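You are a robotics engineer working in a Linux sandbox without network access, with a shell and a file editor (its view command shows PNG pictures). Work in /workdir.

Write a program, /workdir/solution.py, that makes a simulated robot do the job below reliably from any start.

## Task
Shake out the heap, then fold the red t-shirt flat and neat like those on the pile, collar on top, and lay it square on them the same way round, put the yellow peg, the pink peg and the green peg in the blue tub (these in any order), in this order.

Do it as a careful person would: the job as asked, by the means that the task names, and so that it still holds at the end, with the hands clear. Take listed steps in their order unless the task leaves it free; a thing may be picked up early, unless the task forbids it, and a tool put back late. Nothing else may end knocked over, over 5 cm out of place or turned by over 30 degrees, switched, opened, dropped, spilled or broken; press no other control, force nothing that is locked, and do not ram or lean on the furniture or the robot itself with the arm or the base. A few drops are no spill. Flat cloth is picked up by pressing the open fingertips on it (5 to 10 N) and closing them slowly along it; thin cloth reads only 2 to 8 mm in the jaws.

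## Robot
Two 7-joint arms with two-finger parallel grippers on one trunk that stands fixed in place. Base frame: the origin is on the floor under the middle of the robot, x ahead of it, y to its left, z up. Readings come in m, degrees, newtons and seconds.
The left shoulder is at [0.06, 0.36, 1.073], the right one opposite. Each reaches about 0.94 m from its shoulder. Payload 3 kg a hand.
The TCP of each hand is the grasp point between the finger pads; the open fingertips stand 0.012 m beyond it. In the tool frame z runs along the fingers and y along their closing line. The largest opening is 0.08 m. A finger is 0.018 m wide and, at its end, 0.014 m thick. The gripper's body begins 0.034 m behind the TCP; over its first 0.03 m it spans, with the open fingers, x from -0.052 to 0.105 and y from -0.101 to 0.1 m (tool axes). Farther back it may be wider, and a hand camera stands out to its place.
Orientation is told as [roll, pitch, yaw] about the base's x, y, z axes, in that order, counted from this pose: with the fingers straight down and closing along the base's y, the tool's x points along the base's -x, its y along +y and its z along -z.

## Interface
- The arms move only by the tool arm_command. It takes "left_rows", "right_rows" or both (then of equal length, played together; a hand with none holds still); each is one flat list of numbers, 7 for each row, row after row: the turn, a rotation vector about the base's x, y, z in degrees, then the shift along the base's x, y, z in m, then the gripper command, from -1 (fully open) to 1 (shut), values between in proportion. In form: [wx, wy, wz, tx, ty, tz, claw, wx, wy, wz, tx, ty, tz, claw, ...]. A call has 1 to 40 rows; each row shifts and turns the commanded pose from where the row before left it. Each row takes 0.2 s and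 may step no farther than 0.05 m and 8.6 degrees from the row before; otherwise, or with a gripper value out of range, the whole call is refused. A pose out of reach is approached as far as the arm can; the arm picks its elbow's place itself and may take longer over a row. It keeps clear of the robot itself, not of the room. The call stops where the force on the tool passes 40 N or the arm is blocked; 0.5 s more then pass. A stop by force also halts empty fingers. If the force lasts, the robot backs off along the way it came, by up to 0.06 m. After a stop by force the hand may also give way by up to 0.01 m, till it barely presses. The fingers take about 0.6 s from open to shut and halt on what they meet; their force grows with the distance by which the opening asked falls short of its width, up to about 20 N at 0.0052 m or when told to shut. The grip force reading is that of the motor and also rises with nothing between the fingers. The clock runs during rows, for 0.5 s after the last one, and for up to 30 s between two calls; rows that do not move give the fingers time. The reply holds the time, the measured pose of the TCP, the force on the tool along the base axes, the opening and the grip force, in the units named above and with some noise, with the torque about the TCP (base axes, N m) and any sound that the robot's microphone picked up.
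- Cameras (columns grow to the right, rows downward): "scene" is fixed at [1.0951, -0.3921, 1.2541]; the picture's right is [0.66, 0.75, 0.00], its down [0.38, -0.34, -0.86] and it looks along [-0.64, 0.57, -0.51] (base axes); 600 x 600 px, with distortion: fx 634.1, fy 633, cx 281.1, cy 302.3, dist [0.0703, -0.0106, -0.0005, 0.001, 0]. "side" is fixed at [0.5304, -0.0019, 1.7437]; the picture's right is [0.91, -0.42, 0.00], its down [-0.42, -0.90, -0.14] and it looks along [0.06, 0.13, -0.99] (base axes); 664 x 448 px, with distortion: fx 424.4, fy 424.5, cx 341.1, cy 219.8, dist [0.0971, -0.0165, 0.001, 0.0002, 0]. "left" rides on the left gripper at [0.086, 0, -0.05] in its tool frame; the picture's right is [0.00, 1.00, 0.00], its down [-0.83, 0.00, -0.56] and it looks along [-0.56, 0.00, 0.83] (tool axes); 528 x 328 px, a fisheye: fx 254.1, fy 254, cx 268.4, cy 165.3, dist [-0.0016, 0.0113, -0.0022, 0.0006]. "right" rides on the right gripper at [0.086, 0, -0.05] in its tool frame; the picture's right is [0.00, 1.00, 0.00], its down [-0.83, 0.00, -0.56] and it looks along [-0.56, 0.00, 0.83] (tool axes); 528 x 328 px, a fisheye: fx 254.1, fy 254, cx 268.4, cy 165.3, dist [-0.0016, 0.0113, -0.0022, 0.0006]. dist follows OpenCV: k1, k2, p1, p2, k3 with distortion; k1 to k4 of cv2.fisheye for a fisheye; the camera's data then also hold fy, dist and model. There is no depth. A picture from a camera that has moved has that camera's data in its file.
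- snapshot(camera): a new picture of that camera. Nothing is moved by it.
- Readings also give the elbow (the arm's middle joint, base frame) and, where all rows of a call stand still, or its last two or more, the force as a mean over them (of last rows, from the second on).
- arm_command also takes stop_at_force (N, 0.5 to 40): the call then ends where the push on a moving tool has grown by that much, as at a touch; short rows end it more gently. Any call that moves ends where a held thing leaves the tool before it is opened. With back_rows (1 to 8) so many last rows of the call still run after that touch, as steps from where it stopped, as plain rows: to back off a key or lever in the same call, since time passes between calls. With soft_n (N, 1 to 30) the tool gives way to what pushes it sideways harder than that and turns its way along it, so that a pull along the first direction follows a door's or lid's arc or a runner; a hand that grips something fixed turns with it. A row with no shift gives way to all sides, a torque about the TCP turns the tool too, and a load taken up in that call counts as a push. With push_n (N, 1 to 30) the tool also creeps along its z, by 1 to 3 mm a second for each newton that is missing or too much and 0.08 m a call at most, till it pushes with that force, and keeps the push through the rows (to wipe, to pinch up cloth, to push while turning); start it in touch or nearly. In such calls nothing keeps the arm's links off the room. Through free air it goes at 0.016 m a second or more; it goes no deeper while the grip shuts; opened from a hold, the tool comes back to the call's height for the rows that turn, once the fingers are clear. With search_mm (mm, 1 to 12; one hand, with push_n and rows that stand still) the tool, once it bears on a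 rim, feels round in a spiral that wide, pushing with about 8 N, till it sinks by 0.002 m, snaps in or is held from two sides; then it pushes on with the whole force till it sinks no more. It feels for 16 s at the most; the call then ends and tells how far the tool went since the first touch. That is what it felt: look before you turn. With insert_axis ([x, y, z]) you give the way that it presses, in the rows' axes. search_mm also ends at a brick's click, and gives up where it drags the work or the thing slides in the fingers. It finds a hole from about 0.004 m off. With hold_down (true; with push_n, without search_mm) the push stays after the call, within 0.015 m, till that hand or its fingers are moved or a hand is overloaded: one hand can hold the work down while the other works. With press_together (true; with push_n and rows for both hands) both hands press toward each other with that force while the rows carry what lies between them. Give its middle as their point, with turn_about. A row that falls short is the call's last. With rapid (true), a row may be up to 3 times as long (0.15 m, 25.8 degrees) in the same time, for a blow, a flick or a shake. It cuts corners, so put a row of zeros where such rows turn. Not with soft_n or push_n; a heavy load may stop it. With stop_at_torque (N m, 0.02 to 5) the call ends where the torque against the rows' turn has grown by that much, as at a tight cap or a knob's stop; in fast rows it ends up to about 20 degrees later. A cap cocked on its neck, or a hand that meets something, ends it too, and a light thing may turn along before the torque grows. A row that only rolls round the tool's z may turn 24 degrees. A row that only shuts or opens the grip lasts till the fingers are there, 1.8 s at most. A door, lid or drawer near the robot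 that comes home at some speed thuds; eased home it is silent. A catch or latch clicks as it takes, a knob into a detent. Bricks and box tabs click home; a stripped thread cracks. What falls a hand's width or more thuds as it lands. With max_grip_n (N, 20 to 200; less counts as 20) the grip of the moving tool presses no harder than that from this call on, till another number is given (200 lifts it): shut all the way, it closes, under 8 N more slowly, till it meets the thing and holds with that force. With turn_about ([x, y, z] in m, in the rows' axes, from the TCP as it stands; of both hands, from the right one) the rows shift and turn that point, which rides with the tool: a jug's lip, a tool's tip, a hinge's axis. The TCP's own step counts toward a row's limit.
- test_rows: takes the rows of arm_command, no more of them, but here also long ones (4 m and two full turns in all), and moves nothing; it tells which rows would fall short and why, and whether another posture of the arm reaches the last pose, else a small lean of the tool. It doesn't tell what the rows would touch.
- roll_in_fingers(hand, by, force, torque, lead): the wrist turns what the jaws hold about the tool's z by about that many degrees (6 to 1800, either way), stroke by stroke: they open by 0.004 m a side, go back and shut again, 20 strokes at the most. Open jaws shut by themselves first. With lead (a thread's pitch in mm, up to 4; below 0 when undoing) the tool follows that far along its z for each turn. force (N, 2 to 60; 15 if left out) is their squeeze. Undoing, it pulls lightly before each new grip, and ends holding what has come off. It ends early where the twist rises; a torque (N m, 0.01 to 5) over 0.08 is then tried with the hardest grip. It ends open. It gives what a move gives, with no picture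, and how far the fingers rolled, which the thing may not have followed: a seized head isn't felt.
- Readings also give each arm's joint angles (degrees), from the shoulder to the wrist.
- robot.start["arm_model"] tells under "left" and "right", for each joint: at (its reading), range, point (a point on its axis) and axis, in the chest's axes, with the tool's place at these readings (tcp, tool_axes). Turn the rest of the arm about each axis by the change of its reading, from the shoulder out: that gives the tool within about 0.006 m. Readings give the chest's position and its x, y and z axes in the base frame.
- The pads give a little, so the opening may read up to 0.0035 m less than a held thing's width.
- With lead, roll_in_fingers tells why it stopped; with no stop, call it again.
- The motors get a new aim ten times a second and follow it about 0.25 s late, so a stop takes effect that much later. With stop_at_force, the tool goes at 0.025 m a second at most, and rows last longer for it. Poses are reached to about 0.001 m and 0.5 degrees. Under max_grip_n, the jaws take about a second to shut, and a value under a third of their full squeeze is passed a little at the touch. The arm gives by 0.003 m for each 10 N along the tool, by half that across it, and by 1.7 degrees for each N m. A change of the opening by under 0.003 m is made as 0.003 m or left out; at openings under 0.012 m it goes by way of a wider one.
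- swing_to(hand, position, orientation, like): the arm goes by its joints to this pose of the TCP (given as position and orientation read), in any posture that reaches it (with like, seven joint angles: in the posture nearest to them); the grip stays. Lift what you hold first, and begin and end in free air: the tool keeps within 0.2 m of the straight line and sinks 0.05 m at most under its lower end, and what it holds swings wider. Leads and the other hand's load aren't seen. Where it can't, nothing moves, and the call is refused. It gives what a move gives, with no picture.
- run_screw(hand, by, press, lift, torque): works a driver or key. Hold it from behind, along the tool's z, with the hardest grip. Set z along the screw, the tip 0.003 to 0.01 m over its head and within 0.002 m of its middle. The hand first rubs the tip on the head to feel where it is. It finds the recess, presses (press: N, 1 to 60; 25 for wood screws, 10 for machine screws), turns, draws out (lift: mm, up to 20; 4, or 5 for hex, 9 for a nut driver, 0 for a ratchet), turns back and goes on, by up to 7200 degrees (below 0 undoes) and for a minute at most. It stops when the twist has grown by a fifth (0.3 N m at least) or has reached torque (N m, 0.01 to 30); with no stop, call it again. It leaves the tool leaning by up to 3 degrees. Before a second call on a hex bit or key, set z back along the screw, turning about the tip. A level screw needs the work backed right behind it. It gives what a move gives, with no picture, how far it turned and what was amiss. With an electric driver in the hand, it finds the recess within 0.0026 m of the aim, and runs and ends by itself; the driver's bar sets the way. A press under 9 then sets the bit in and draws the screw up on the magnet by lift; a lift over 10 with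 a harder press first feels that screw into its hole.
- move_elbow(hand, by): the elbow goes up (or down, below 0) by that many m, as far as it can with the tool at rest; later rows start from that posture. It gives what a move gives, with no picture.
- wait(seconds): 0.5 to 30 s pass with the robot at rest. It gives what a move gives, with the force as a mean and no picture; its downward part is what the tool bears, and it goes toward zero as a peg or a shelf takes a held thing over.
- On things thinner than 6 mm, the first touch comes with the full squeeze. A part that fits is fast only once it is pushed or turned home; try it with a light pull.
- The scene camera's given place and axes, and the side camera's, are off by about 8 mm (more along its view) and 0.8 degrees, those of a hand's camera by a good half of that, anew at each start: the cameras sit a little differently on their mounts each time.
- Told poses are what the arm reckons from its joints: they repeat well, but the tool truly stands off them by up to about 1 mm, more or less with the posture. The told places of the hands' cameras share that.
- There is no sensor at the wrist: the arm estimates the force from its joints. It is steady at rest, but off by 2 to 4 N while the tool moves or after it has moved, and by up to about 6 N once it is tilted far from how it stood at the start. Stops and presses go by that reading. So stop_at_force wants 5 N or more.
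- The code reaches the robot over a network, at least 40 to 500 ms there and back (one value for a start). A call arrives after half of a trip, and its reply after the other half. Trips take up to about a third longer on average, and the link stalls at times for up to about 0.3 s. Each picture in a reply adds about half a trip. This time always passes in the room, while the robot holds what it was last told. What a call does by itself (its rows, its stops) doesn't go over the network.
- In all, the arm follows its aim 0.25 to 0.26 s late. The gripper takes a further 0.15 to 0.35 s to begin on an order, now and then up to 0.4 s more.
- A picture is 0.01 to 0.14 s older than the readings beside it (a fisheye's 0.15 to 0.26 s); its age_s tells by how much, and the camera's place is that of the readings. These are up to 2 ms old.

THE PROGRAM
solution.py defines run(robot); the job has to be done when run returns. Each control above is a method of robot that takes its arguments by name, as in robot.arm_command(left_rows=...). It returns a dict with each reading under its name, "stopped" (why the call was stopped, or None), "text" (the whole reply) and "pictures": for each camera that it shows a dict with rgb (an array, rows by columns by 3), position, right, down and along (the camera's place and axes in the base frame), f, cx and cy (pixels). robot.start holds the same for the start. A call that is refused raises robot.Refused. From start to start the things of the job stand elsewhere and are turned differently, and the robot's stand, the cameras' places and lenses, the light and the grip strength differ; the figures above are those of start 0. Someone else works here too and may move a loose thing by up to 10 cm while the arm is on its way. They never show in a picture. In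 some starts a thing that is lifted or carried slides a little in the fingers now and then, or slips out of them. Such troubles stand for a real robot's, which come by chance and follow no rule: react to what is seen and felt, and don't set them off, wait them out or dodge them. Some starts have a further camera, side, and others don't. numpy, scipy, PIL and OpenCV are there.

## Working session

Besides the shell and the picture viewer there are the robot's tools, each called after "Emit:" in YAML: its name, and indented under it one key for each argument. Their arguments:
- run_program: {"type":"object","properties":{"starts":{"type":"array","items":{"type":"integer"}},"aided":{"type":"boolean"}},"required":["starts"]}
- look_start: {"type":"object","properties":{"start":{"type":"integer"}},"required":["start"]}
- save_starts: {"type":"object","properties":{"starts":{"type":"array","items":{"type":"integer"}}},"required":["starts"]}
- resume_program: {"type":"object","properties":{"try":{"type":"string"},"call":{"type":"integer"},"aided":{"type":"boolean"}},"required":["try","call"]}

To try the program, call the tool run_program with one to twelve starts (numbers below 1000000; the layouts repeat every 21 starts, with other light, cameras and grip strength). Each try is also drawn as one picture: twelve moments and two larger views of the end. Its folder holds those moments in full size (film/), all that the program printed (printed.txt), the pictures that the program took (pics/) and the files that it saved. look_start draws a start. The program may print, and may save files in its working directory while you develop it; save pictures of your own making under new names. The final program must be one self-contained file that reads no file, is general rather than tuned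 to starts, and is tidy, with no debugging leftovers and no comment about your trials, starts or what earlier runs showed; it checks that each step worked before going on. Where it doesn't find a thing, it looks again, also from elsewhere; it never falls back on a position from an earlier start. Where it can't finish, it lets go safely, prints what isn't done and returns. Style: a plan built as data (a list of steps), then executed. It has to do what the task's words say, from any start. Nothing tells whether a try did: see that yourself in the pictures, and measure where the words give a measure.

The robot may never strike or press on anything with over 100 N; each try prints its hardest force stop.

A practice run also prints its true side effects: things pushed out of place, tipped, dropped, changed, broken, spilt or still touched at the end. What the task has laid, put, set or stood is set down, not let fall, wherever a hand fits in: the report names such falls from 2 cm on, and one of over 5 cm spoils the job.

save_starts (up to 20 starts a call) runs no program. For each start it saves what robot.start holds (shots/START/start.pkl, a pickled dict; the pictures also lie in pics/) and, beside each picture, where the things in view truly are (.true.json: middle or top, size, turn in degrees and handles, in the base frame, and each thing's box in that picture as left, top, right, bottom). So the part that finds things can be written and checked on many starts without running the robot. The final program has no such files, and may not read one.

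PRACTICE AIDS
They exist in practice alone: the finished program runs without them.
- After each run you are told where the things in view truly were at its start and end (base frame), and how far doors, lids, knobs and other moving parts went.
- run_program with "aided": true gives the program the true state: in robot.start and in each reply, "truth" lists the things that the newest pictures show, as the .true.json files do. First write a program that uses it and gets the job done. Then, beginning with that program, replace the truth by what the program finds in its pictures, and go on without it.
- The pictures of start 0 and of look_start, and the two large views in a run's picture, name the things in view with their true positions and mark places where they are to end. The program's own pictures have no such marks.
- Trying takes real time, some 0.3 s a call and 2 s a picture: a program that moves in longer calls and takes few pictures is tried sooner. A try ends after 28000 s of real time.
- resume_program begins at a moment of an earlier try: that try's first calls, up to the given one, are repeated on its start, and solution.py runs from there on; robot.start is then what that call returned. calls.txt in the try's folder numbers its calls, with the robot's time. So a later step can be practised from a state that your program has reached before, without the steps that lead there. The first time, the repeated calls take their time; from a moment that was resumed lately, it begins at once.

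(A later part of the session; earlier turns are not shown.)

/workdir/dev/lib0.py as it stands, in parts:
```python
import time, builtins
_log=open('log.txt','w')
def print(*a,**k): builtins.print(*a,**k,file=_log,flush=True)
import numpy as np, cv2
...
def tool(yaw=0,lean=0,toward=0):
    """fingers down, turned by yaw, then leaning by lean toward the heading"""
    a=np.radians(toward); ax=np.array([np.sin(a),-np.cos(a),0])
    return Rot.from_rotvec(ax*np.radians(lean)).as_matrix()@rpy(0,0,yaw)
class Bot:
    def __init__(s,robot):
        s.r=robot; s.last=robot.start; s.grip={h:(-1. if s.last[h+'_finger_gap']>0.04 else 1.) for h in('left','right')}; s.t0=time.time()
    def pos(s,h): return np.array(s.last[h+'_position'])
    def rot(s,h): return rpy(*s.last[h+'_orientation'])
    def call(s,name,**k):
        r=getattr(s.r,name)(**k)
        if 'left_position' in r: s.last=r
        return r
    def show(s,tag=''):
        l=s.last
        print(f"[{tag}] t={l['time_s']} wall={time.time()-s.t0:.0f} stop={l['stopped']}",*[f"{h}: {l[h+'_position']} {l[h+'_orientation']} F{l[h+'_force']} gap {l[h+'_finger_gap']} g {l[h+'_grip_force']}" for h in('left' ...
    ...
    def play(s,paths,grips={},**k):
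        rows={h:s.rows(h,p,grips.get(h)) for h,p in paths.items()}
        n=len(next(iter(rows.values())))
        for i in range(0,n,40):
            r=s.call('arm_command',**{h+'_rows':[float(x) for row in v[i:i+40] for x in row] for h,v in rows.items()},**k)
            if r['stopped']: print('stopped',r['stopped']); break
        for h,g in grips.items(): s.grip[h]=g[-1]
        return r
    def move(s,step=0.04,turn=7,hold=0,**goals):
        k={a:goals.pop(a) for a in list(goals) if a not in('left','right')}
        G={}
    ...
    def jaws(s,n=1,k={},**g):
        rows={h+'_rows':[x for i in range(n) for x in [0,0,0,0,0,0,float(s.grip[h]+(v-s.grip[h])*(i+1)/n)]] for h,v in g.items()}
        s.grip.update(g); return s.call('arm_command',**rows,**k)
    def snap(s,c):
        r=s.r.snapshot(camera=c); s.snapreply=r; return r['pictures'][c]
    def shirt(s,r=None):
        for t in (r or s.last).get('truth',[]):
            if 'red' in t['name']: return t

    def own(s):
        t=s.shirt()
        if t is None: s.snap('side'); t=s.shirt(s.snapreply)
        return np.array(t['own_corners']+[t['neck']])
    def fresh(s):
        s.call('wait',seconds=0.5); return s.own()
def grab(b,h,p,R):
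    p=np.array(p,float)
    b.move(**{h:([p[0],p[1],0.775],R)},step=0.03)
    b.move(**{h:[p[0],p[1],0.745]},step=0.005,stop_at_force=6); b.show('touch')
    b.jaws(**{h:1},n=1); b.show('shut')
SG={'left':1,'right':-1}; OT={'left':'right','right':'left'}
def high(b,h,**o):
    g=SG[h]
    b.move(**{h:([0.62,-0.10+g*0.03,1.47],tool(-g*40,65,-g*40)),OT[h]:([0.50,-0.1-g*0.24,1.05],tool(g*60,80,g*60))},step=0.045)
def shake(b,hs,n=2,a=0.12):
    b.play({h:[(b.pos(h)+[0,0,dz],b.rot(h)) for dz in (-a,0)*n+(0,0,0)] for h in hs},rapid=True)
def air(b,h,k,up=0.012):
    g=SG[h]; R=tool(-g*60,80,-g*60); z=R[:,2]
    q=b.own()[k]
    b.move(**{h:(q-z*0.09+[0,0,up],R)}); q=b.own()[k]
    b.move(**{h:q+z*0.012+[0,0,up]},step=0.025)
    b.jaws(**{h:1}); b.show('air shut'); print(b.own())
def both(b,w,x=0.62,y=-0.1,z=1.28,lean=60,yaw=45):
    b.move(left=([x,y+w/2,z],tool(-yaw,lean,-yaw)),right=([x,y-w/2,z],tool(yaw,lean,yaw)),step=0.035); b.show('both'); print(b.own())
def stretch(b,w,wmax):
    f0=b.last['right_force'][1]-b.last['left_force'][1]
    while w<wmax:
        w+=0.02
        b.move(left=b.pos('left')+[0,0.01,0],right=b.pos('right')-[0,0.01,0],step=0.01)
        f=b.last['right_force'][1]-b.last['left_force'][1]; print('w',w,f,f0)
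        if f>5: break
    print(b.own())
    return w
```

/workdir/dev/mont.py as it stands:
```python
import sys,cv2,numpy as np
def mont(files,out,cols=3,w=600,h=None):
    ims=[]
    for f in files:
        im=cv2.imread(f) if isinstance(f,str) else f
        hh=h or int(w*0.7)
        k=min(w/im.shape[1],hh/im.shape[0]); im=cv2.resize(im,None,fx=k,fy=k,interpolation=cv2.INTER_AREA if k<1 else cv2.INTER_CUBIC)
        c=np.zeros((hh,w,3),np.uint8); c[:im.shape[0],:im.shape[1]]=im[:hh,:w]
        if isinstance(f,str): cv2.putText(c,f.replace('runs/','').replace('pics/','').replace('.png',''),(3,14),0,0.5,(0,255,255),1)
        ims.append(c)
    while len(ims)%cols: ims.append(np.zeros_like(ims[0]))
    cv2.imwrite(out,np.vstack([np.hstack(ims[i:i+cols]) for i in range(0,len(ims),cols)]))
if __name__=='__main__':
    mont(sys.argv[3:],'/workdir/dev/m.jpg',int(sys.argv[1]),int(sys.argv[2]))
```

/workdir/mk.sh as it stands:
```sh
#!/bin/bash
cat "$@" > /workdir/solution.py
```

Emit:
run_program:
  starts: [0,2,7,8,13,19,12,17]
  aided: true

```text
start 0: the program ran to its end; ended at 65 s after 43 calls; force stops 8, the hardest at 149 N; side effects: child tee is still touched; picture: runs/007_start0/film.png
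truly, at the start (base frame, m): small red t-shirt middle [0.77, -0.113, 0.775], its own corners (two of the hem, then the upper outer ends) [[0.763, -0.157, 0.741], [0.743, -0.107, 0.742], [0.76, 0.003, 0.741], [0.828, -0.153, 0.741]], the middle of its top edge [0.771, -0.083, 0.796], 18% lying open; yellow peg middle [0.555, 0.381, 0.749], turned -144.0 degrees; peg tub top [0.643, 0.187, 0.744], turned -58.0 degrees; pink peg middle [0.641, 0.384, 0.749], turned -94.0 degrees; green peg middle [0.702, 0.365, 0.749], turned -90.0 degrees; blue tub middle [0.643, 0.187, 0.765], turned -58.0 degrees
truly, at the end (base frame, m): small red t-shirt middle [0.659, -0.256, 0.766], its own corners (two of the hem, then the upper outer ends) [[0.582, -0.336, 0.748], [0.674, -0.202, 0.742], [0.722, -0.128, 0.741], [0.637, -0.307, 0.741]], the middle of its top edge [0.713, -0.33, 0.742], 26% lying open; yellow peg middle [0.555, 0.381, 0.749], turned -144.0 degrees; pink peg middle [0.641, 0.384, 0.749], turned -94.0 degrees; green peg middle [0.702, 0.365, 0.749], turned -90.0 degrees; washing basket middle [0.791, -0.487, 0.785], turned -5.0 degrees

start 2: the program ran to its end; ended at 74 s after 41 calls; force stops 1, the hardest at 55 N; side effects: none; picture: runs/007_start2/film.png
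truly, at the start (base frame, m): small red t-shirt middle [0.767, -0.11, 0.772], its own corners (two of the hem, then the upper outer ends) [[0.846, -0.105, 0.741], [0.774, -0.114, 0.741], [0.718, -0.011, 0.741], [0.822, -0.186, 0.741]], the middle of its top edge [0.683, -0.087, 0.745], 20% lying open; yellow peg middle [0.584, 0.412, 0.749], turned -92.0 degrees; peg tub top [0.608, 0.218, 0.744], turned -97.0 degrees; pink peg middle [0.635, 0.358, 0.749], turned -83.0 degrees; green peg middle [0.687, 0.375, 0.749], turned -92.0 degrees; blue tub middle [0.608, 0.218, 0.765], turned -97.0 degrees
truly, at the end (base frame, m): small red t-shirt middle [0.677, -0.174, 0.75], its own corners (two of the hem, then the upper outer ends) [[0.647, 0.084, 0.742], [0.758, -0.129, 0.75], [0.692, -0.4, 0.753], [0.814, -0.027, 0.745]], the middle of its top edge [0.767, -0.285, 0.742], 48% lying open; yellow peg middle [0.584, 0.412, 0.749], turned -92.0 degrees; peg tub top [0.608, 0.218, 0.744], turned -97.0 degrees; pink peg middle [0.635, 0.358, 0.749], turned -83.0 degrees; green peg middle [0.687, 0.375, 0.749], turned -92.0 degrees; blue tub middle [0.608, 0.218, 0.765], turned -97.0 degrees

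start 7: the program ran to its end; ended at 68 s after 38 calls; force stops 8, the hardest at 153 N; side effects: none; picture: runs/007_start7/film.png
truly, at the start (base frame, m): small red t-shirt middle [0.77, -0.037, 0.775], its own corners (two of the hem, then the upper outer ends) [[0.777, 0.007, 0.741], [0.797, -0.043, 0.742], [0.779, -0.153, 0.741], [0.712, 0.003, 0.741]], the middle of its top edge [0.769, -0.066, 0.797], 18% lying open; yellow peg middle [0.584, 0.42, 0.749], turned -93.0 degrees; peg tub top [0.641, 0.296, 0.744], turned -94.0 degrees; pink peg middle [0.63, 0.442, 0.749], turned -83.0 degrees; green peg middle [0.684, 0.449, 0.749], turned -96.0 degrees; blue tub middle [0.641, 0.296, 0.765], turned -94.0 degrees
truly, at the end (base frame, m): small red t-shirt middle [0.631, -0.214, 0.774], its own corners (two of the hem, then the upper outer ends) [[0.613, -0.265, 0.742], [0.58, -0.316, 0.743], [0.69, -0.218, 0.806], [0.621, -0.188, 0.741]], the middle of its top edge [0.559, -0.212, 0.777], 17% lying open; yellow peg middle [0.584, 0.42, 0.749], turned -93.0 degrees; pink peg middle [0.63, 0.442, 0.749], turned -83.0 degrees; green peg middle [0.684, 0.449, 0.749], turned -96.0 degrees; washing basket middle [0.797, -0.43, 0.785], turned 1.0 degrees

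start 8: the program ran to its end; ended at 66 s after 38 calls; force stops 2, the hardest at 62 N; side effects: none; picture: runs/007_start8/film.png
truly, at the start (base frame, m): small red t-shirt middle [0.77, -0.013, 0.775], its own corners (two of the hem, then the upper outer ends) [[0.763, -0.057, 0.741], [0.743, -0.007, 0.742], [0.76, 0.103, 0.741], [0.828, -0.053, 0.741]], the middle of its top edge [0.771, 0.017, 0.796], 18% lying open; yellow peg middle [0.57, 0.49, 0.749], turned -93.0 degrees; peg tub top [0.626, 0.324, 0.744], turned -85.0 degrees; pink peg middle [0.633, 0.49, 0.749], turned -107.0 degrees; green peg middle [0.709, 0.501, 0.749], turned -59.0 degrees; blue tub middle [0.626, 0.324, 0.765], turned -85.0 degrees
truly, at the end (base frame, m): small red t-shirt middle [0.708, -0.257, 0.776], its own corners (two of the hem, then the upper outer ends) [[0.832, -0.279, 0.742], [0.882, -0.219, 0.742], [0.71, -0.283, 0.741], [0.708, -0.295, 0.759]], the middle of its top edge [0.534, -0.307, 0.776], 28% lying open; yellow peg middle [0.57, 0.49, 0.749], turned -93.0 degrees; peg tub top [0.626, 0.324, 0.744], turned -85.0 degrees; pink peg middle [0.633, 0.49, 0.749], turned -107.0 degrees; green peg middle [0.709, 0.501, 0.749], turned -59.0 degrees; blue tub middle [0.626, 0.324, 0.765], turned -85.0 degrees

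start 13: the program ran to its end; ended at 64 s after 38 calls; force stops 2, the hardest at 62 N; side effects: none; picture: runs/007_start13/film.png
truly, at the start (base frame, m): small red t-shirt middle [0.77, -0.013, 0.775], its own corners (two of the hem, then the upper outer ends) [[0.763, -0.057, 0.741], [0.743, -0.007, 0.742], [0.761, 0.102, 0.741], [0.828, -0.053, 0.741]], the middle of its top edge [0.771, 0.016, 0.796], 18% lying open; yellow peg middle [0.577, 0.486, 0.749], turned -77.0 degrees; peg tub top [0.611, 0.286, 0.744], turned -83.0 degrees; pink peg middle [0.642, 0.46, 0.749], turned -92.0 degrees; green peg middle [0.703, 0.45, 0.749], turned -101.0 degrees; blue tub middle [0.611, 0.286, 0.765], turned -83.0 degrees
truly, at the end (base frame, m): small red t-shirt middle [0.743, -0.254, 0.764], its own corners (two of the hem, then the upper outer ends) [[0.836, -0.271, 0.742], [0.81, -0.206, 0.741], [0.622, -0.258, 0.746], [0.761, -0.31, 0.762]], the middle of its top edge [0.652, -0.321, 0.766], 28% lying open; yellow peg middle [0.577, 0.486, 0.749], turned -77.0 degrees; peg tub top [0.611, 0.286, 0.744], turned -83.0 degrees; pink peg middle [0.642, 0.46, 0.749], turned -92.0 degrees; green peg middle [0.703, 0.45, 0.749], turned -101.0 degrees; blue tub middle [0.611, 0.286, 0.765], turned -83.0 degrees

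start 19: the program ran to its end; ended at 71 s after 35 calls; force stops 2, the hardest at 50 N; side effects: none; picture: runs/007_start19/film.png
truly, at the start (base frame, m): small red t-shirt middle [0.767, -0.01, 0.772], its own corners (two of the hem, then the upper outer ends) [[0.846, -0.005, 0.741], [0.774, -0.014, 0.741], [0.718, 0.089, 0.741], [0.822, -0.086, 0.741]], the middle of its top edge [0.683, 0.013, 0.745], 20% lying open; yellow peg middle [0.58, 0.504, 0.749], turned -101.0 degrees; peg tub top [0.645, 0.342, 0.744], turned -96.0 degrees; pink peg middle [0.63, 0.505, 0.749], turned -95.0 degrees; green peg middle [0.687, 0.482, 0.749], turned -74.0 degrees; blue tub middle [0.645, 0.342, 0.765], turned -96.0 degrees
truly, at the end (base frame, m): small red t-shirt middle [0.618, -0.242, 0.776], its own corners (two of the hem, then the upper outer ends) [[0.655, -0.281, 0.741], [0.672, -0.238, 0.755], [0.617, -0.261, 0.841], [0.598, -0.233, 0.741]], the middle of its top edge [0.712, -0.218, 0.758], 14% lying open; yellow peg middle [0.58, 0.504, 0.749], turned -101.0 degrees; peg tub top [0.645, 0.342, 0.744], turned -96.0 degrees; pink peg middle [0.63, 0.505, 0.749], turned -95.0 degrees; green peg middle [0.687, 0.482, 0.749], turned -74.0 degrees; blue tub middle [0.645, 0.342, 0.765], turned -96.0 degrees

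start 12: the program ran to its end; ended at 67 s after 43 calls; force stops 0; side effects: none; picture: runs/007_start12/film.png
truly, at the start (base frame, m): small red t-shirt middle [0.767, -0.11, 0.772], its own corners (two of the hem, then the upper outer ends) [[0.846, -0.105, 0.741], [0.774, -0.114, 0.741], [0.718, -0.011, 0.741], [0.822, -0.186, 0.741]], the middle of its top edge [0.683, -0.087, 0.745], 20% lying open; yellow peg middle [0.57, 0.39, 0.749], turned -90.0 degrees; peg tub top [0.605, 0.229, 0.744], turned -87.0 degrees; pink peg middle [0.63, 0.398, 0.749], turned -69.0 degrees; green peg middle [0.706, 0.404, 0.749], turned -97.0 degrees; blue tub middle [0.605, 0.229, 0.765], turned -87.0 degrees
truly, at the end (base frame, m): small red t-shirt middle [0.726, 0.149, 0.793], its own corners (two of the hem, then the upper outer ends) [[0.571, 0.184, 0.788], [0.756, 0.093, 0.825], [0.73, 0.075, 0.741], [0.821, 0.221, 0.786]], the middle of its top edge [0.632, 0.182, 0.77], 22% lying open; yellow peg middle [0.57, 0.39, 0.749], turned -90.0 degrees; peg tub top [0.595, 0.212, 0.744], turned -85.0 degrees; pink peg middle [0.63, 0.398, 0.749], turned -69.0 degrees; green peg middle [0.706, 0.404, 0.749], turned -97.0 degrees; blue tub middle [0.595, 0.212, 0.765], turned -85.0 degrees

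start 17: the program ran to its end; ended at 58 s after 38 calls; force stops 3, the hardest at 50 N; side effects: none; picture: runs/007_start17/film.png
truly, at the start (base frame, m): small red t-shirt middle [0.77, -0.013, 0.775], its own corners (two of the hem, then the upper outer ends) [[0.763, -0.057, 0.741], [0.743, -0.007, 0.742], [0.761, 0.102, 0.741], [0.828, -0.053, 0.741]], the middle of its top edge [0.771, 0.016, 0.796], 18% lying open; yellow peg middle [0.572, 0.502, 0.749], turned -94.0 degrees; peg tub top [0.62, 0.369, 0.744], turned -88.0 degrees; pink peg middle [0.63, 0.51, 0.749], turned -99.0 degrees; green peg middle [0.684, 0.504, 0.749], turned -100.0 degrees; blue tub middle [0.62, 0.369, 0.765], turned -88.0 degrees
truly, at the end (base frame, m): small red t-shirt middle [0.612, -0.175, 0.762], its own corners (two of the hem, then the upper outer ends) [[0.57, -0.226, 0.741], [0.652, -0.179, 0.741], [0.573, -0.166, 0.761], [0.666, -0.286, 0.743]], the middle of its top edge [0.636, -0.104, 0.749], 21% lying open; yellow peg middle [0.572, 0.502, 0.749], turned -94.0 degrees; peg tub top [0.62, 0.369, 0.744], turned -88.0 degrees; pink peg middle [0.63, 0.51, 0.749], turned -99.0 degrees; green peg middle [0.684, 0.504, 0.749], turned -100.0 degrees; blue tub middle [0.62, 0.369, 0.765], turned -88.0 degrees
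```

```bash
cd /workdir; python3 dev/mont.py 4 500 $(for d in runs/007_*; do ls $d/pics/*side.png | tail -1; done); for d in runs/007_*; do grep wall $d/log.txt | tail -1; done
```

```text
[both] t=59.6 wall=359 stop=stopped in row 5 (right hand): the force on the tool passed its limit at 49 N (the readings are from after the stop); the commanded pose is now the measured one
[both] t=60.3 wall=431 stop=None
[both] t=57.4 wall=344 stop=None
[both] t=51.0 wall=284 stop=stopped in row 13 (right hand): the force on the tool passed its limit at 50 N (the readings are from after the stop); the commanded pose is now the measured one
[both] t=61.5 wall=277 stop=None
[both] t=66.7 wall=447 stop=stopped in row 8 (right hand): the force on the tool passed its limit at 55 N (the readings are from after the stop); the commanded pose is now the measured one
[both] t=60.4 wall=598 stop=stopped in row 5 (right hand): the force on the tool passed its limit at 52 N (the readings are from after the stop); the commanded pose is now the measured one
[both] t=59.2 wall=353 stop=None
```

View /workdir/dev/m.jpg

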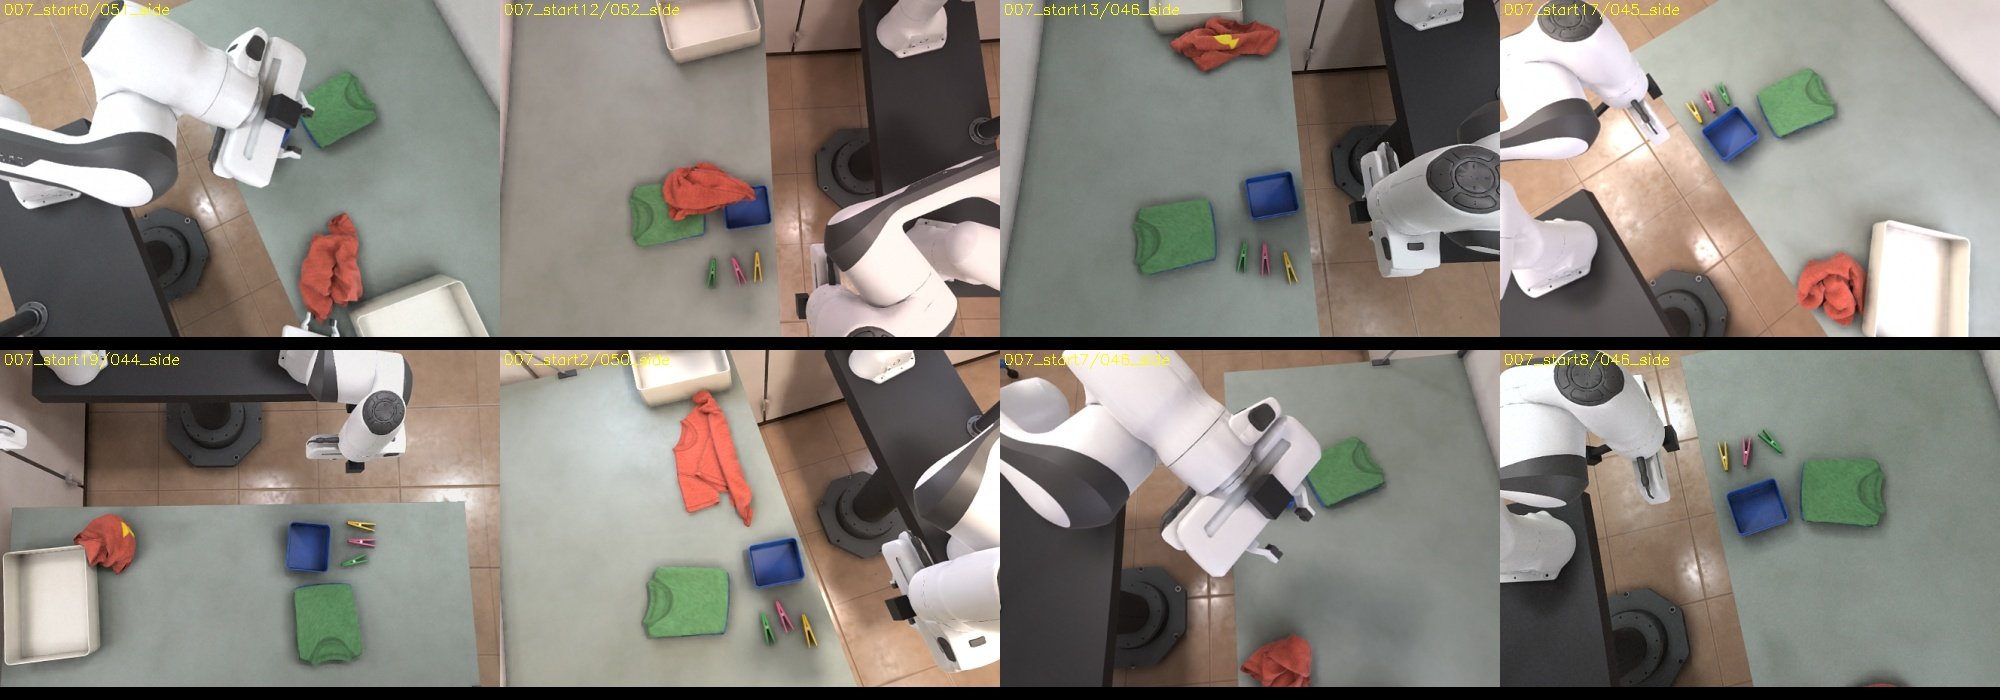

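```bash
cd /workdir; for s in 7 8; do echo == $s; grep -v '^ \[\|^\[\[' runs/007_start$s/log.txt | cut -c1-130 | sed -n '8,36p'; done; for d in runs/007_*; do echo $d; grep -A2 'air shut' $d/log.txt | grep -o 'gap.*' | tr '\n' ';'; echo; done
```

```text
== 7
[shut] t=10.6 wall=57 stop=None
   left: [0.4496, 0.3497, 1.0507] [0.3, -44.9, -45.1] F[-0.6, -0.8, 1.8] gap 0.08 g 0.0
   right: [0.7779, -0.1425, 0.7585] [0.3, -15.0, 19.6] F[0.5, 1.8, 2.6] gap 0.0063 g 16.0
[air shut] t=25.4 wall=159 stop=None
   left: [0.5398, 0.0266, 1.063] [-2.1, -79.6, -58.9] F[-1.5, -0.6, 2.8] gap 0.0 g 18.1
   right: [0.6197, -0.1315, 1.4701] [-0.1, -65.1, 40.1] F[-1.2, -1.6, -1.9] gap 0.0055 g 25.7
[both] t=27.8 wall=183 stop=None
   left: [0.62, 0.0496, 1.2795] [0.4, -59.8, -45.3] F[-0.9, -1.6, 1.7] gap 0.0 g 17.5
   right: [0.6197, -0.2492, 1.28] [0.0, -60.2, 44.9] F[-0.3, -0.2, -1.6] gap 0.0055 g 26.0
stopped stopped in row 5 (right hand): the force on the tool passed its limit at 40 N (the readings are from after the stop); the 
[air shut] t=45.5 wall=266 stop=None
   left: [0.6199, -0.0706, 1.4704] [0.2, -64.9, -40.3] F[-1.4, -0.7, 2.0] gap 0.0 g 17.8
   right: [0.5547, -0.3048, 0.7556] [5.9, -77.6, 52.5] F[-2.6, -1.1, -1.1] gap 0.0015 g 23.2
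stopped stopped in row 3 (right hand): the force on the tool passed its limit at 40 N (the readings are from after the stop); the 
[both] t=47.0 wall=326 stop=stopped in row 3 (right hand): the force on the tool passed its limit at 40 N (the readings are from a
   left: [0.6199, -0.0653, 1.4595] [0.3, -64.5, -40.5] F[-1.1, -1.4, 2.6] gap 0.0 g 18.0
   right: [0.5556, -0.3005, 0.7781] [8.8, -77.2, 48.4] F[-2.0, -1.4, -4.9] gap 0.0015 g 23.0
w 0.26 1.3 0.0
w 0.28 4.7 0.0
w 0.30000000000000004 -0.30000000000000004 0.0
w 0.32000000000000006 2.2 0.0
stopped stopped in row 2 (right hand): the force on the tool passed its limit at 153 N (the readings are from after the stop); the
stopped stopped in row 3 (right hand): the force on the tool passed its limit at 45 N (the readings are from after the stop); the 
[both] t=57.2 wall=547 stop=stopped in row 3 (right hand): the force on the tool passed its limit at 45 N (the readings are from a
   left: [0.6367, -0.0229, 1.4129] [0.4, -64.3, -40.4] F[0.0, -0.6, 1.1] gap 0.0 g 18.4
   right: [0.565, -0.3382, 0.7723] [12.2, -73.5, 40.4] F[-4.0, -1.3, -3.3] gap 0.0015 g 23.8
stopped stopped in row 2 (right hand): the force on the tool passed its limit at 43 N (the readings are from after the stop); the 
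[both] t=58.6 wall=568 stop=stopped in row 2 (right hand): the force on the tool passed its limit at 43 N (the readings are from a
   left: [0.6441, -0.0194, 1.4015] [0.4, -64.1, -40.5] F[1.4, -1.7, 1.2] gap 0.0 g 17.7
== 8
[shut] t=9.3 wall=52 stop=None
   left: [0.4497, 0.3504, 1.0493] [-0.3, -45.1, -44.8] F[0.3, -1.5, -0.7] gap 0.08 g 0.1
   right: [0.7609, 0.0932, 0.7582] [-0.2, -15.2, 20.0] F[-1.2, -0.4, 0.9] gap 0.0053 g 32.9
[air shut] t=20.4 wall=148 stop=None
   left: [0.5177, 0.0642, 1.0495] [-1.2, -80.0, -59.6] F[-0.1, -3.5, -1.0] gap 0.0 g 25.7
   right: [0.6196, -0.1296, 1.4697] [0.1, -65.0, 40.1] F[-1.6, 1.5, -2.9] gap 0.0053 g 33.3
[both] t=23.4 wall=177 stop=None
   left: [0.6205, 0.0509, 1.2802] [0.2, -59.9, -45.0] F[-0.2, -2.7, -1.4] gap 0.0 g 25.4
   right: [0.6192, -0.2498, 1.2805] [0.3, -59.9, 44.7] F[-1.0, 1.0, -3.2] gap 0.0053 g 33.6
stopped stopped in row 8 (right hand): the force on the tool passed its limit at 40 N (the readings are from after the stop); the 
stopped stopped in row 3 (right hand): the force on the tool passed its limit at 62 N (the readings are from after the stop); the 
[air shut] t=41.2 wall=267 stop=None
   left: [0.6211, -0.0709, 1.4704] [0.2, -65.1, -40.4] F[0.6, -3.3, -2.0] gap 0.0 g 25.4
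   right: [0.587, -0.2751, 0.8389] [-22.6, -79.9, 82.0] F[-1.1, 2.5, 3.2] gap 0.0039 g 6.4
[both] t=44.5 wall=286 stop=None
   left: [0.6202, 0.0197, 1.2799] [-0.2, -60.0, -44.9] F[-0.1, -2.3, -1.5] gap 0.0 g 25.4
   right: [0.6189, -0.221, 1.2793] [0.9, -60.0, 44.1] F[-1.5, 0.6, -3.0] gap 0.0039 g 6.7
w 0.26 3.0 2.9
w 0.28 4.7 2.9
w 0.30000000000000004 5.0 2.9
w 0.32000000000000006 5.0 2.9
[both] t=54.1 wall=326 stop=None
   left: [0.839, 0.0391, 1.2108] [0.0, -59.9, -35.4] F[-0.6, -1.9, -1.3] gap 0.0 g 25.8
   right: [0.8396, -0.2796, 1.2105] [-0.4, -60.0, 35.7] F[-2.5, 2.3, -2.3] gap 0.0039 g 6.8
[both] t=56.0 wall=334 stop=None
   left: [0.8397, 0.0403, 1.1087] [0.0, -59.9, -34.9] F[-0.8, -2.6, -0.1] gap 0.0 g 25.5
   right: [0.8403, -0.2801, 1.1098] [0.4, -59.8, 34.5] F[-3.1, 2.4, -2.2] gap 0.0039 g 7.2
[both] t=59.2 wall=353 stop=None
   left: [0.54, 0.0399, 0.801] [0.4, -20.0, -60.1] F[-0.4, -2.3, -0.7] gap 0.0 g 25.5
runs/007_start0
gap 0.0 g 15.5;gap 0.006 g 12.2;gap 0.0 g 15.3;gap 0.0051 g 20.2;
runs/007_start12
gap 0.0067 g 15.5;gap 0.0023 g 26.8;gap 0.0035 g 26.3;gap 0.0017 g 26.4;
runs/007_start13
gap 0.0 g 33.0;gap 0.005 g 42.9;gap 0.0 g 32.8;gap 0.0007 g 42.9;
runs/007_start17
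gap 0.0 g 29.1;gap 0.0048 g 39.6;gap 0.0 g 29.5;gap 0.0094 g 39.8;
runs/007_start19
gap 0.0 g 26.9;gap 0.003 g 4.0;gap 0.0 g 27.0;gap 0.0 g 26.5;
runs/007_start2
gap 0.0024 g 36.6;gap 0.0012 g 37.2;gap 0.0022 g 37.0;gap 0.0028 g 5.9;
runs/007_start7
gap 0.0 g 18.1;gap 0.0055 g 25.7;gap 0.0 g 17.8;gap 0.0015 g 23.2;
runs/007_start8
gap 0.0 g 25.7;gap 0.0053 g 33.3;gap 0.0 g 25.4;gap 0.0039 g 6.4;
```

View /workdir/runs/007_start8/film.png

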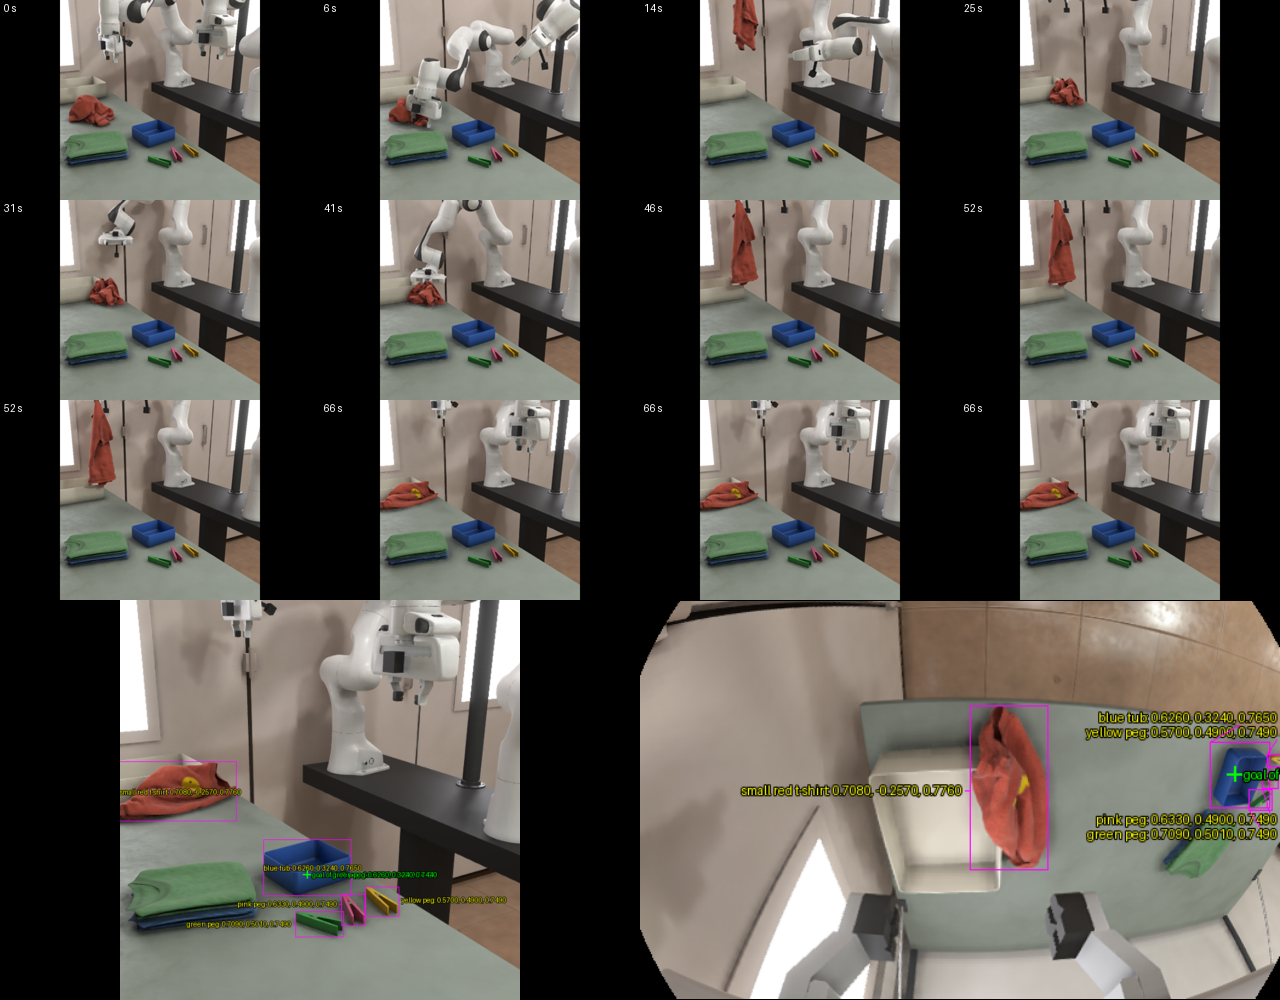

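```bash
cd /workdir; cat > dev/kin.py <<'E'
import numpy as np
from scipy.spatial.transform import Rotation as Rot
def rodr(a,t):
    K=np.array([[0,-a[2],a[1]],[a[2],0,-a[0]],[-a[1],a[0],0]]); return np.eye(3)+np.sin(t)*K+(1-np.cos(t))*K@K
class Chain:
    def __init__(s,start,h):
        m=start['arm_model'][h]; o=np.array(start['chest position'])
        s.at=np.radians(m['at']); s.lim=np.radians(m['range']); s.pt=np.array(m['point'])+o
        s.ax=np.array(m['axis']); s.ax/=np.linalg.norm(s.ax,axis=1)[:,None]
        s.tcp=np.array(m['tcp'])+o; s.R=Rot.from_matrix(np.array(m['tool_axes']).T).as_matrix()
    def fk(s,q):
        R=np.eye(3); t=np.zeros(3); P=[];A=[]
        for i in range(7):
            p=R@s.pt[i]+t; a=R@s.ax[i]; P.append(p);A.append(a)
            Q=rodr(a,q[i]-s.at[i]); R=Q@R; t=Q@(t-p)+p
        return R@s.tcp+t,R@s.R,np.array(P),np.array(A)
    def ik(s,q,p,R,n=60):
        q=q.copy(); mid=s.lim.mean(1); half=(s.lim[:,1]-s.lim[:,0])/2
        for i in range(n):
            x,Q,P,A=s.fk(q); e=np.r_[p-x,0.3*Rot.from_matrix(R@Q.T).as_rotvec()]
            J=np.vstack([np.cross(A,x-P).T,0.3*A.T]); Ji=J.T@np.linalg.inv(J@J.T+1e-4*np.eye(6))
            g=-0.1*((q-mid)/half)**5; g[2]-=0.1*q[2]
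            d=Ji@e+(np.eye(7)-Ji@J)@g*(i<n-10); d*=min(1,0.2/np.abs(d).max()); q=np.clip(q+d,s.lim[:,0],s.lim[:,1])
        return q,np.linalg.norm(e)
E
cat > /tmp/k.py <<'E'
import pickle,sys; sys.path.insert(0,'dev')
from kin import *
exec(open('dev/lib0.py').read().split('class Bot')[0].replace("def print(","def print0(").replace("open('log.txt','w')","None"))
s=pickle.load(open('shots/0/start.pkl','rb'))
C={h:Chain(s,h) for h in('left','right')}
def t(h,p,*o):
    q,e=C[h].ik(C[h].at,np.array(p),tool(*o),200); print(h,p,o,np.degrees(q).round(),round(e,4),C[h].fk(q)[2][3].round(2))
t('right',[0.7705,-0.1141,0.92],0,10,20)
t('left',[0.5177,0.0642,1.0495],-60,80,-60)
t('left',[0.5,0.14,1.05],-60,80,-60)
for l in (55,70,80):
  for hd in (-30,-45,-60):
    t('left',[0.55,0.05,1.0],hd,l,hd); t('left',[0.66,-0.1,1.0],hd,l,hd)
t('left',[0.66,-0.08,1.47],-40,65,-40)
t('left',[0.70,-0.08,1.47],-35,80,-35)
E
python3 /tmp/k.py; grep -c . runs/007_start8/calls.txt; head -12 runs/007_start8/calls.txt;  grep -A12 'shut' runs/007_start8/log.txt | sed -n 4,20p
```

```text
right [0.7705, -0.1141, 0.92] (0, 10, 20) [19. 40. -0. 85.  0. 45. 19.] 0.0 [ 0.31 -0.27  1.26]
left [0.5177, 0.0642, 1.0495] (-60, 80, -60) [  25.   -7.    0.  146.  131.   49. -150.] 0.0 [0.1  0.34 1.4 ]
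left [0.5, 0.14, 1.05] (-60, 80, -60) [  15.  -14.   -0.  154.  121.   55. -146.] 0.0 [0.06 0.36 1.4 ]
left [0.55, 0.05, 1.0] (-30, 55, -30) [ 35.  10.  -1. 147.   7. -32.  -3.] 0.0 [0.17 0.28 1.37]
left [0.66, -0.1, 1.0] (-30, 55, -30) [ 50.  33.  -7. 108.  33. -17. -20.] 0.0 [0.22 0.18 1.29]
left [0.55, 0.05, 1.0] (-45, 55, -45) [  38.    5.   -2.  129.  136.   11. -142.] 0.0 [0.15 0.3  1.38]
left [0.66, -0.1, 1.0] (-45, 55, -45) [ 25.  33.   8. 108. -32. -17.  19.] 0.0 [0.27 0.25 1.29]
left [0.55, 0.05, 1.0] (-60, 55, -60) [  32.    3.   -0.  133.  109.   24. -127.] 0.0 [0.14 0.31 1.38]
left [0.66, -0.1, 1.0] (-60, 55, -60) [  39.   29.    0.   99.   93.   17. -106.] 0.0 [0.24 0.22 1.31]
left [0.55, 0.05, 1.0] (-30, 70, -30) [ 39.  17.  -5. 150.   4. -33.   1.] 0.1602 [0.2  0.26 1.35]
left [0.66, -0.1, 1.0] (-30, 70, -30) [ 50.  39. -11. 110.  15. -33.  -1.] 0.0295 [0.24 0.17 1.27]
left [0.55, 0.05, 1.0] (-45, 70, -45) [  32.    3.   -1.  136.  154.   31. -162.] 0.0 [0.14 0.31 1.38]
left [0.66, -0.1, 1.0] (-45, 70, -45) [ 25.  39.  11. 110. -15. -33.   1.] 0.0293 [0.29 0.24 1.27]
left [0.55, 0.05, 1.0] (-60, 70, -60) [  27.    3.   -0.  137.  127.   40. -147.] 0.0 [0.15 0.31 1.38]
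left [0.66, -0.1, 1.0] (-60, 70, -60) [  36.   29.    0.  100.  126.   28. -138.] 0.0 [0.24 0.23 1.31]
left [0.55, 0.05, 1.0] (-30, 80, -30) [ 46.  21. -12. 154.   4. -33.   4.] 0.2722 [0.2  0.24 1.34]
left [0.66, -0.1, 1.0] (-30, 80, -30) [ 59.  45. -23. 110.  12. -33.  10.] 0.1106 [0.23 0.14 1.24]
left [0.55, 0.05, 1.0] (-45, 80, -45) [  30.    3.   -1.  141.  158.   46. -167.] 0.0 [0.15 0.31 1.38]
left [0.66, -0.1, 1.0] (-45, 80, -45) [  44.   29.   -8.  103.  164.   33. -164.] 0.0013 [0.23 0.21 1.31]
left [0.55, 0.05, 1.0] (-60, 80, -60) [  24.    5.   -0.  140.  134.   53. -155.] 0.0 [0.16 0.31 1.38]
left [0.66, -0.1, 1.0] (-60, 80, -60) [  34.   29.    1.  104.  138.   39. -150.] 0.0 [0.25 0.23 1.31]
left [0.66, -0.08, 1.47] (-40, 65, -40) [36. 11.  0. 74.  7. 30. -8.] 0.0 [0.18 0.28 1.37]
left [0.7, -0.08, 1.47] (-35, 80, -35) [35. 17. -0. 75.  2.  8. -2.] 0.0 [0.2  0.26 1.35]
38
1 2.4 s arm_command
2 4.1 s arm_command
3 6.0 s arm_command
4 9.3 s arm_command
5 13.6 s arm_command
6 15.7 s arm_command
7 16.8 s wait
8 16.9 s snapshot
9 18.2 s arm_command
10 19.0 s arm_command
11 20.4 s arm_command
12 23.4 s arm_command
[[ 0.591 -0.13   1.025]
 [ 0.64  -0.077  1.192]
 [ 0.63  -0.117  1.463]
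 [ 0.646 -0.164  1.044]
 [ 0.604 -0.215  1.289]]
[air shut] t=20.4 wall=148 stop=None
   left: [0.5177, 0.0642, 1.0495] [-1.2, -80.0, -59.6] F[-0.1, -3.5, -1.0] gap 0.0 g 25.7
   right: [0.6196, -0.1296, 1.4697] [0.1, -65.0, 40.1] F[-1.6, 1.5, -2.9] gap 0.0053 g 33.3
[[ 0.593 -0.132  1.025]
 [ 0.64  -0.078  1.192]
 [ 0.63  -0.117  1.463]
 [ 0.649 -0.165  1.044]
 [ 0.605 -0.215  1.289]]
[both] t=23.4 wall=177 stop=None
   left: [0.6205, 0.0509, 1.2802] [0.2, -59.9, -45.0] F[-0.2, -2.7, -1.4] gap 0.0 g 25.4
   right: [0.6192, -0.2498, 1.2805] [0.3, -59.9, 44.7] F[-1.0, 1.0, -3.2] gap 0.0053 g 33.6
[[ 0.586 -0.24   0.835]
```

```bash
cd /workdir; python3 - <<'E'
s=open('dev/lib0.py').read()
s=s[:s.index("SG={'left'")]
s=s.replace("if r['stopped']: print('stopped',r['stopped']); break","if r['stopped']:\n                print('stopped',r['stopped'])\n                if 'limit' in r['stopped']: raise RuntimeError('hit')\n                break")
s=s.replace("        for h,g in grips.items(): s.grip[h]=g[-1]\n","        for h,g in grips.items(): s.grip[h]=g[-1]\n        for h,p in paths.items():\n            if np.linalg.norm(s.pos(h)-p[-1][0])>0.01 and not r['stopped']: print('SHORT',h,p[-1][0],s.pos(h),r['text'].split('time_s')[0],r[h+'_joint angles'])\n")
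s+='''
SG={'left':1,'right':-1}; OT={'left':'right','right':'left'}
def head(h,p): return np.degrees(np.arctan2(p[1]-0.36*SG[h],p[0]-0.06))
def P(h,p,yaw,lean):
    p=np.array(p,float); return (p,tool(head(h,p) if yaw is None else yaw,lean,head(h,p)))
def high(b,h):
    g=SG[h]; o=OT[h]
    b.move(**{h:P(h,[0.70,-0.10,1.46],None,65),o:P(o,[0.54,-0.1-g*0.2,1.08],None,40)},step=0.045)
def shake(b,hs,n=2,a=0.12):
    b.play({h:[(b.pos(h)+[0,0,dz],b.rot(h)) for dz in (-a,0)*n+(0,0,0)] for h in hs},rapid=True)
def air(b,h,k,up=0.012):
    for i in range(3):
        q=b.own()[k]; assert q[2]>0.88
        R=P(h,q,None,45)[1]; z=R[:,2]*[1,1,0]*1.41
        b.move(**{h:(q-z*0.09+[0,0,up],R)}); q=b.own()[k]
        b.move(**{h:q+z*0.015+[0,0,up]},step=0.025)
        b.jaws(**{h:1}); b.show('air shut'); print(b.own())
        if b.last[h+'_finger_gap']>0.0006 and np.linalg.norm(b.own()[k]-b.pos(h))<0.045: return
        b.jaws(**{h:-1}); b.move(**{h:b.pos(h)-z*0.1})
    raise RuntimeError('air')
def both(b,w,x=0.66,y=-0.1,z=1.28,lean=50,yaw=70,step=0.035):
    b.move(left=P('left',[x,y+w/2,z],-yaw,lean),right=P('right',[x,y-w/2,z],yaw,lean),step=step); b.show('both'); print(b.own())
def stretch(b,w,wmax):
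    f0=b.last['right_force'][1]-b.last['left_force'][1]
    while w<wmax:
        w+=0.02
        b.move(left=b.pos('left')+[0,0.01,0],right=b.pos('right')-[0,0.01,0],step=0.01)
        f=b.last['right_force'][1]-b.last['left_force'][1]; print('w',w,f,f0)
        if f>6: break
    print(b.own())
    return w
def look(b,y0=-0.11):
    b.move(left=([0.66,y0+0.22,1.17],tool(-90,0,0)),right=([0.66,y0-0.22,1.17],tool(90,0,0)),hold=1); print(b.own())
    b.snap('side'); b.snap('left'); b.snap('right'); b.snap('scene')
'''
open('dev/lib0.py','w').write(s)
E
cat > dev/e5.py <<'E'
def run(robot):
    b=Bot(robot)
    t=b.shirt(); c=np.array(t['own_corners']); y0=t['centre'][1]
    k=np.argmax(np.linalg.norm(c[:,:2]-t['centre'][:2],axis=1))
    p=c[k]; d=np.array(t['centre'])-p; d[2]=0; p=p+d/np.linalg.norm(d)*0.01
    b.move(left=P('left',[0.45,0.35,1.1],None,30),right=([p[0],p[1],0.90],tool(20,15,20)),step=0.049); b.show('above')
    grab(b,'right',p,tool(20,15,20))
    high(b,'right'); shake(b,['right'],3); c=b.fresh(); print(c)
    k=np.argmin(c[:2,2]); air(b,'left',k)
    both(b,0.3)
    b.jaws(right=-1); b.move(right=b.pos('right')+[-0.08,-0.1,0])
    high(b,'left'); shake(b,['left'],3); c=b.fresh(); print(c)
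    air(b,'right',1-k)
    both(b,0.24,y=y0); c=b.own()
    w=0.24+0.285-np.linalg.norm(c[0]-c[1]); assert w<0.33
    both(b,w,y=y0)
    shake(b,['left','right']); print(b.own())
    L=0.42
    both(b,w,x=0.84,y=y0,z=0.74+L+0.05,lean=55,yaw=80)
    both(b,w,x=0.84,y=y0,z=0.74+L-0.05,lean=55,yaw=80)
    both(b,w,x=0.60,y=y0,z=0.86,lean=25,yaw=90,step=0.025)
    both(b,w,x=0.535,y=y0,z=0.775,lean=15,yaw=90,step=0.025)
    b.jaws(left=-0.2,right=-0.2)
    b.move(left=b.pos('left')+[-0.02,0.0,0.08],right=b.pos('right')+[-0.02,-0.0,0.08])
    look(b,y0)
E
./mk.sh dev/lib0.py dev/e5.py
```

```text
(no output)
```

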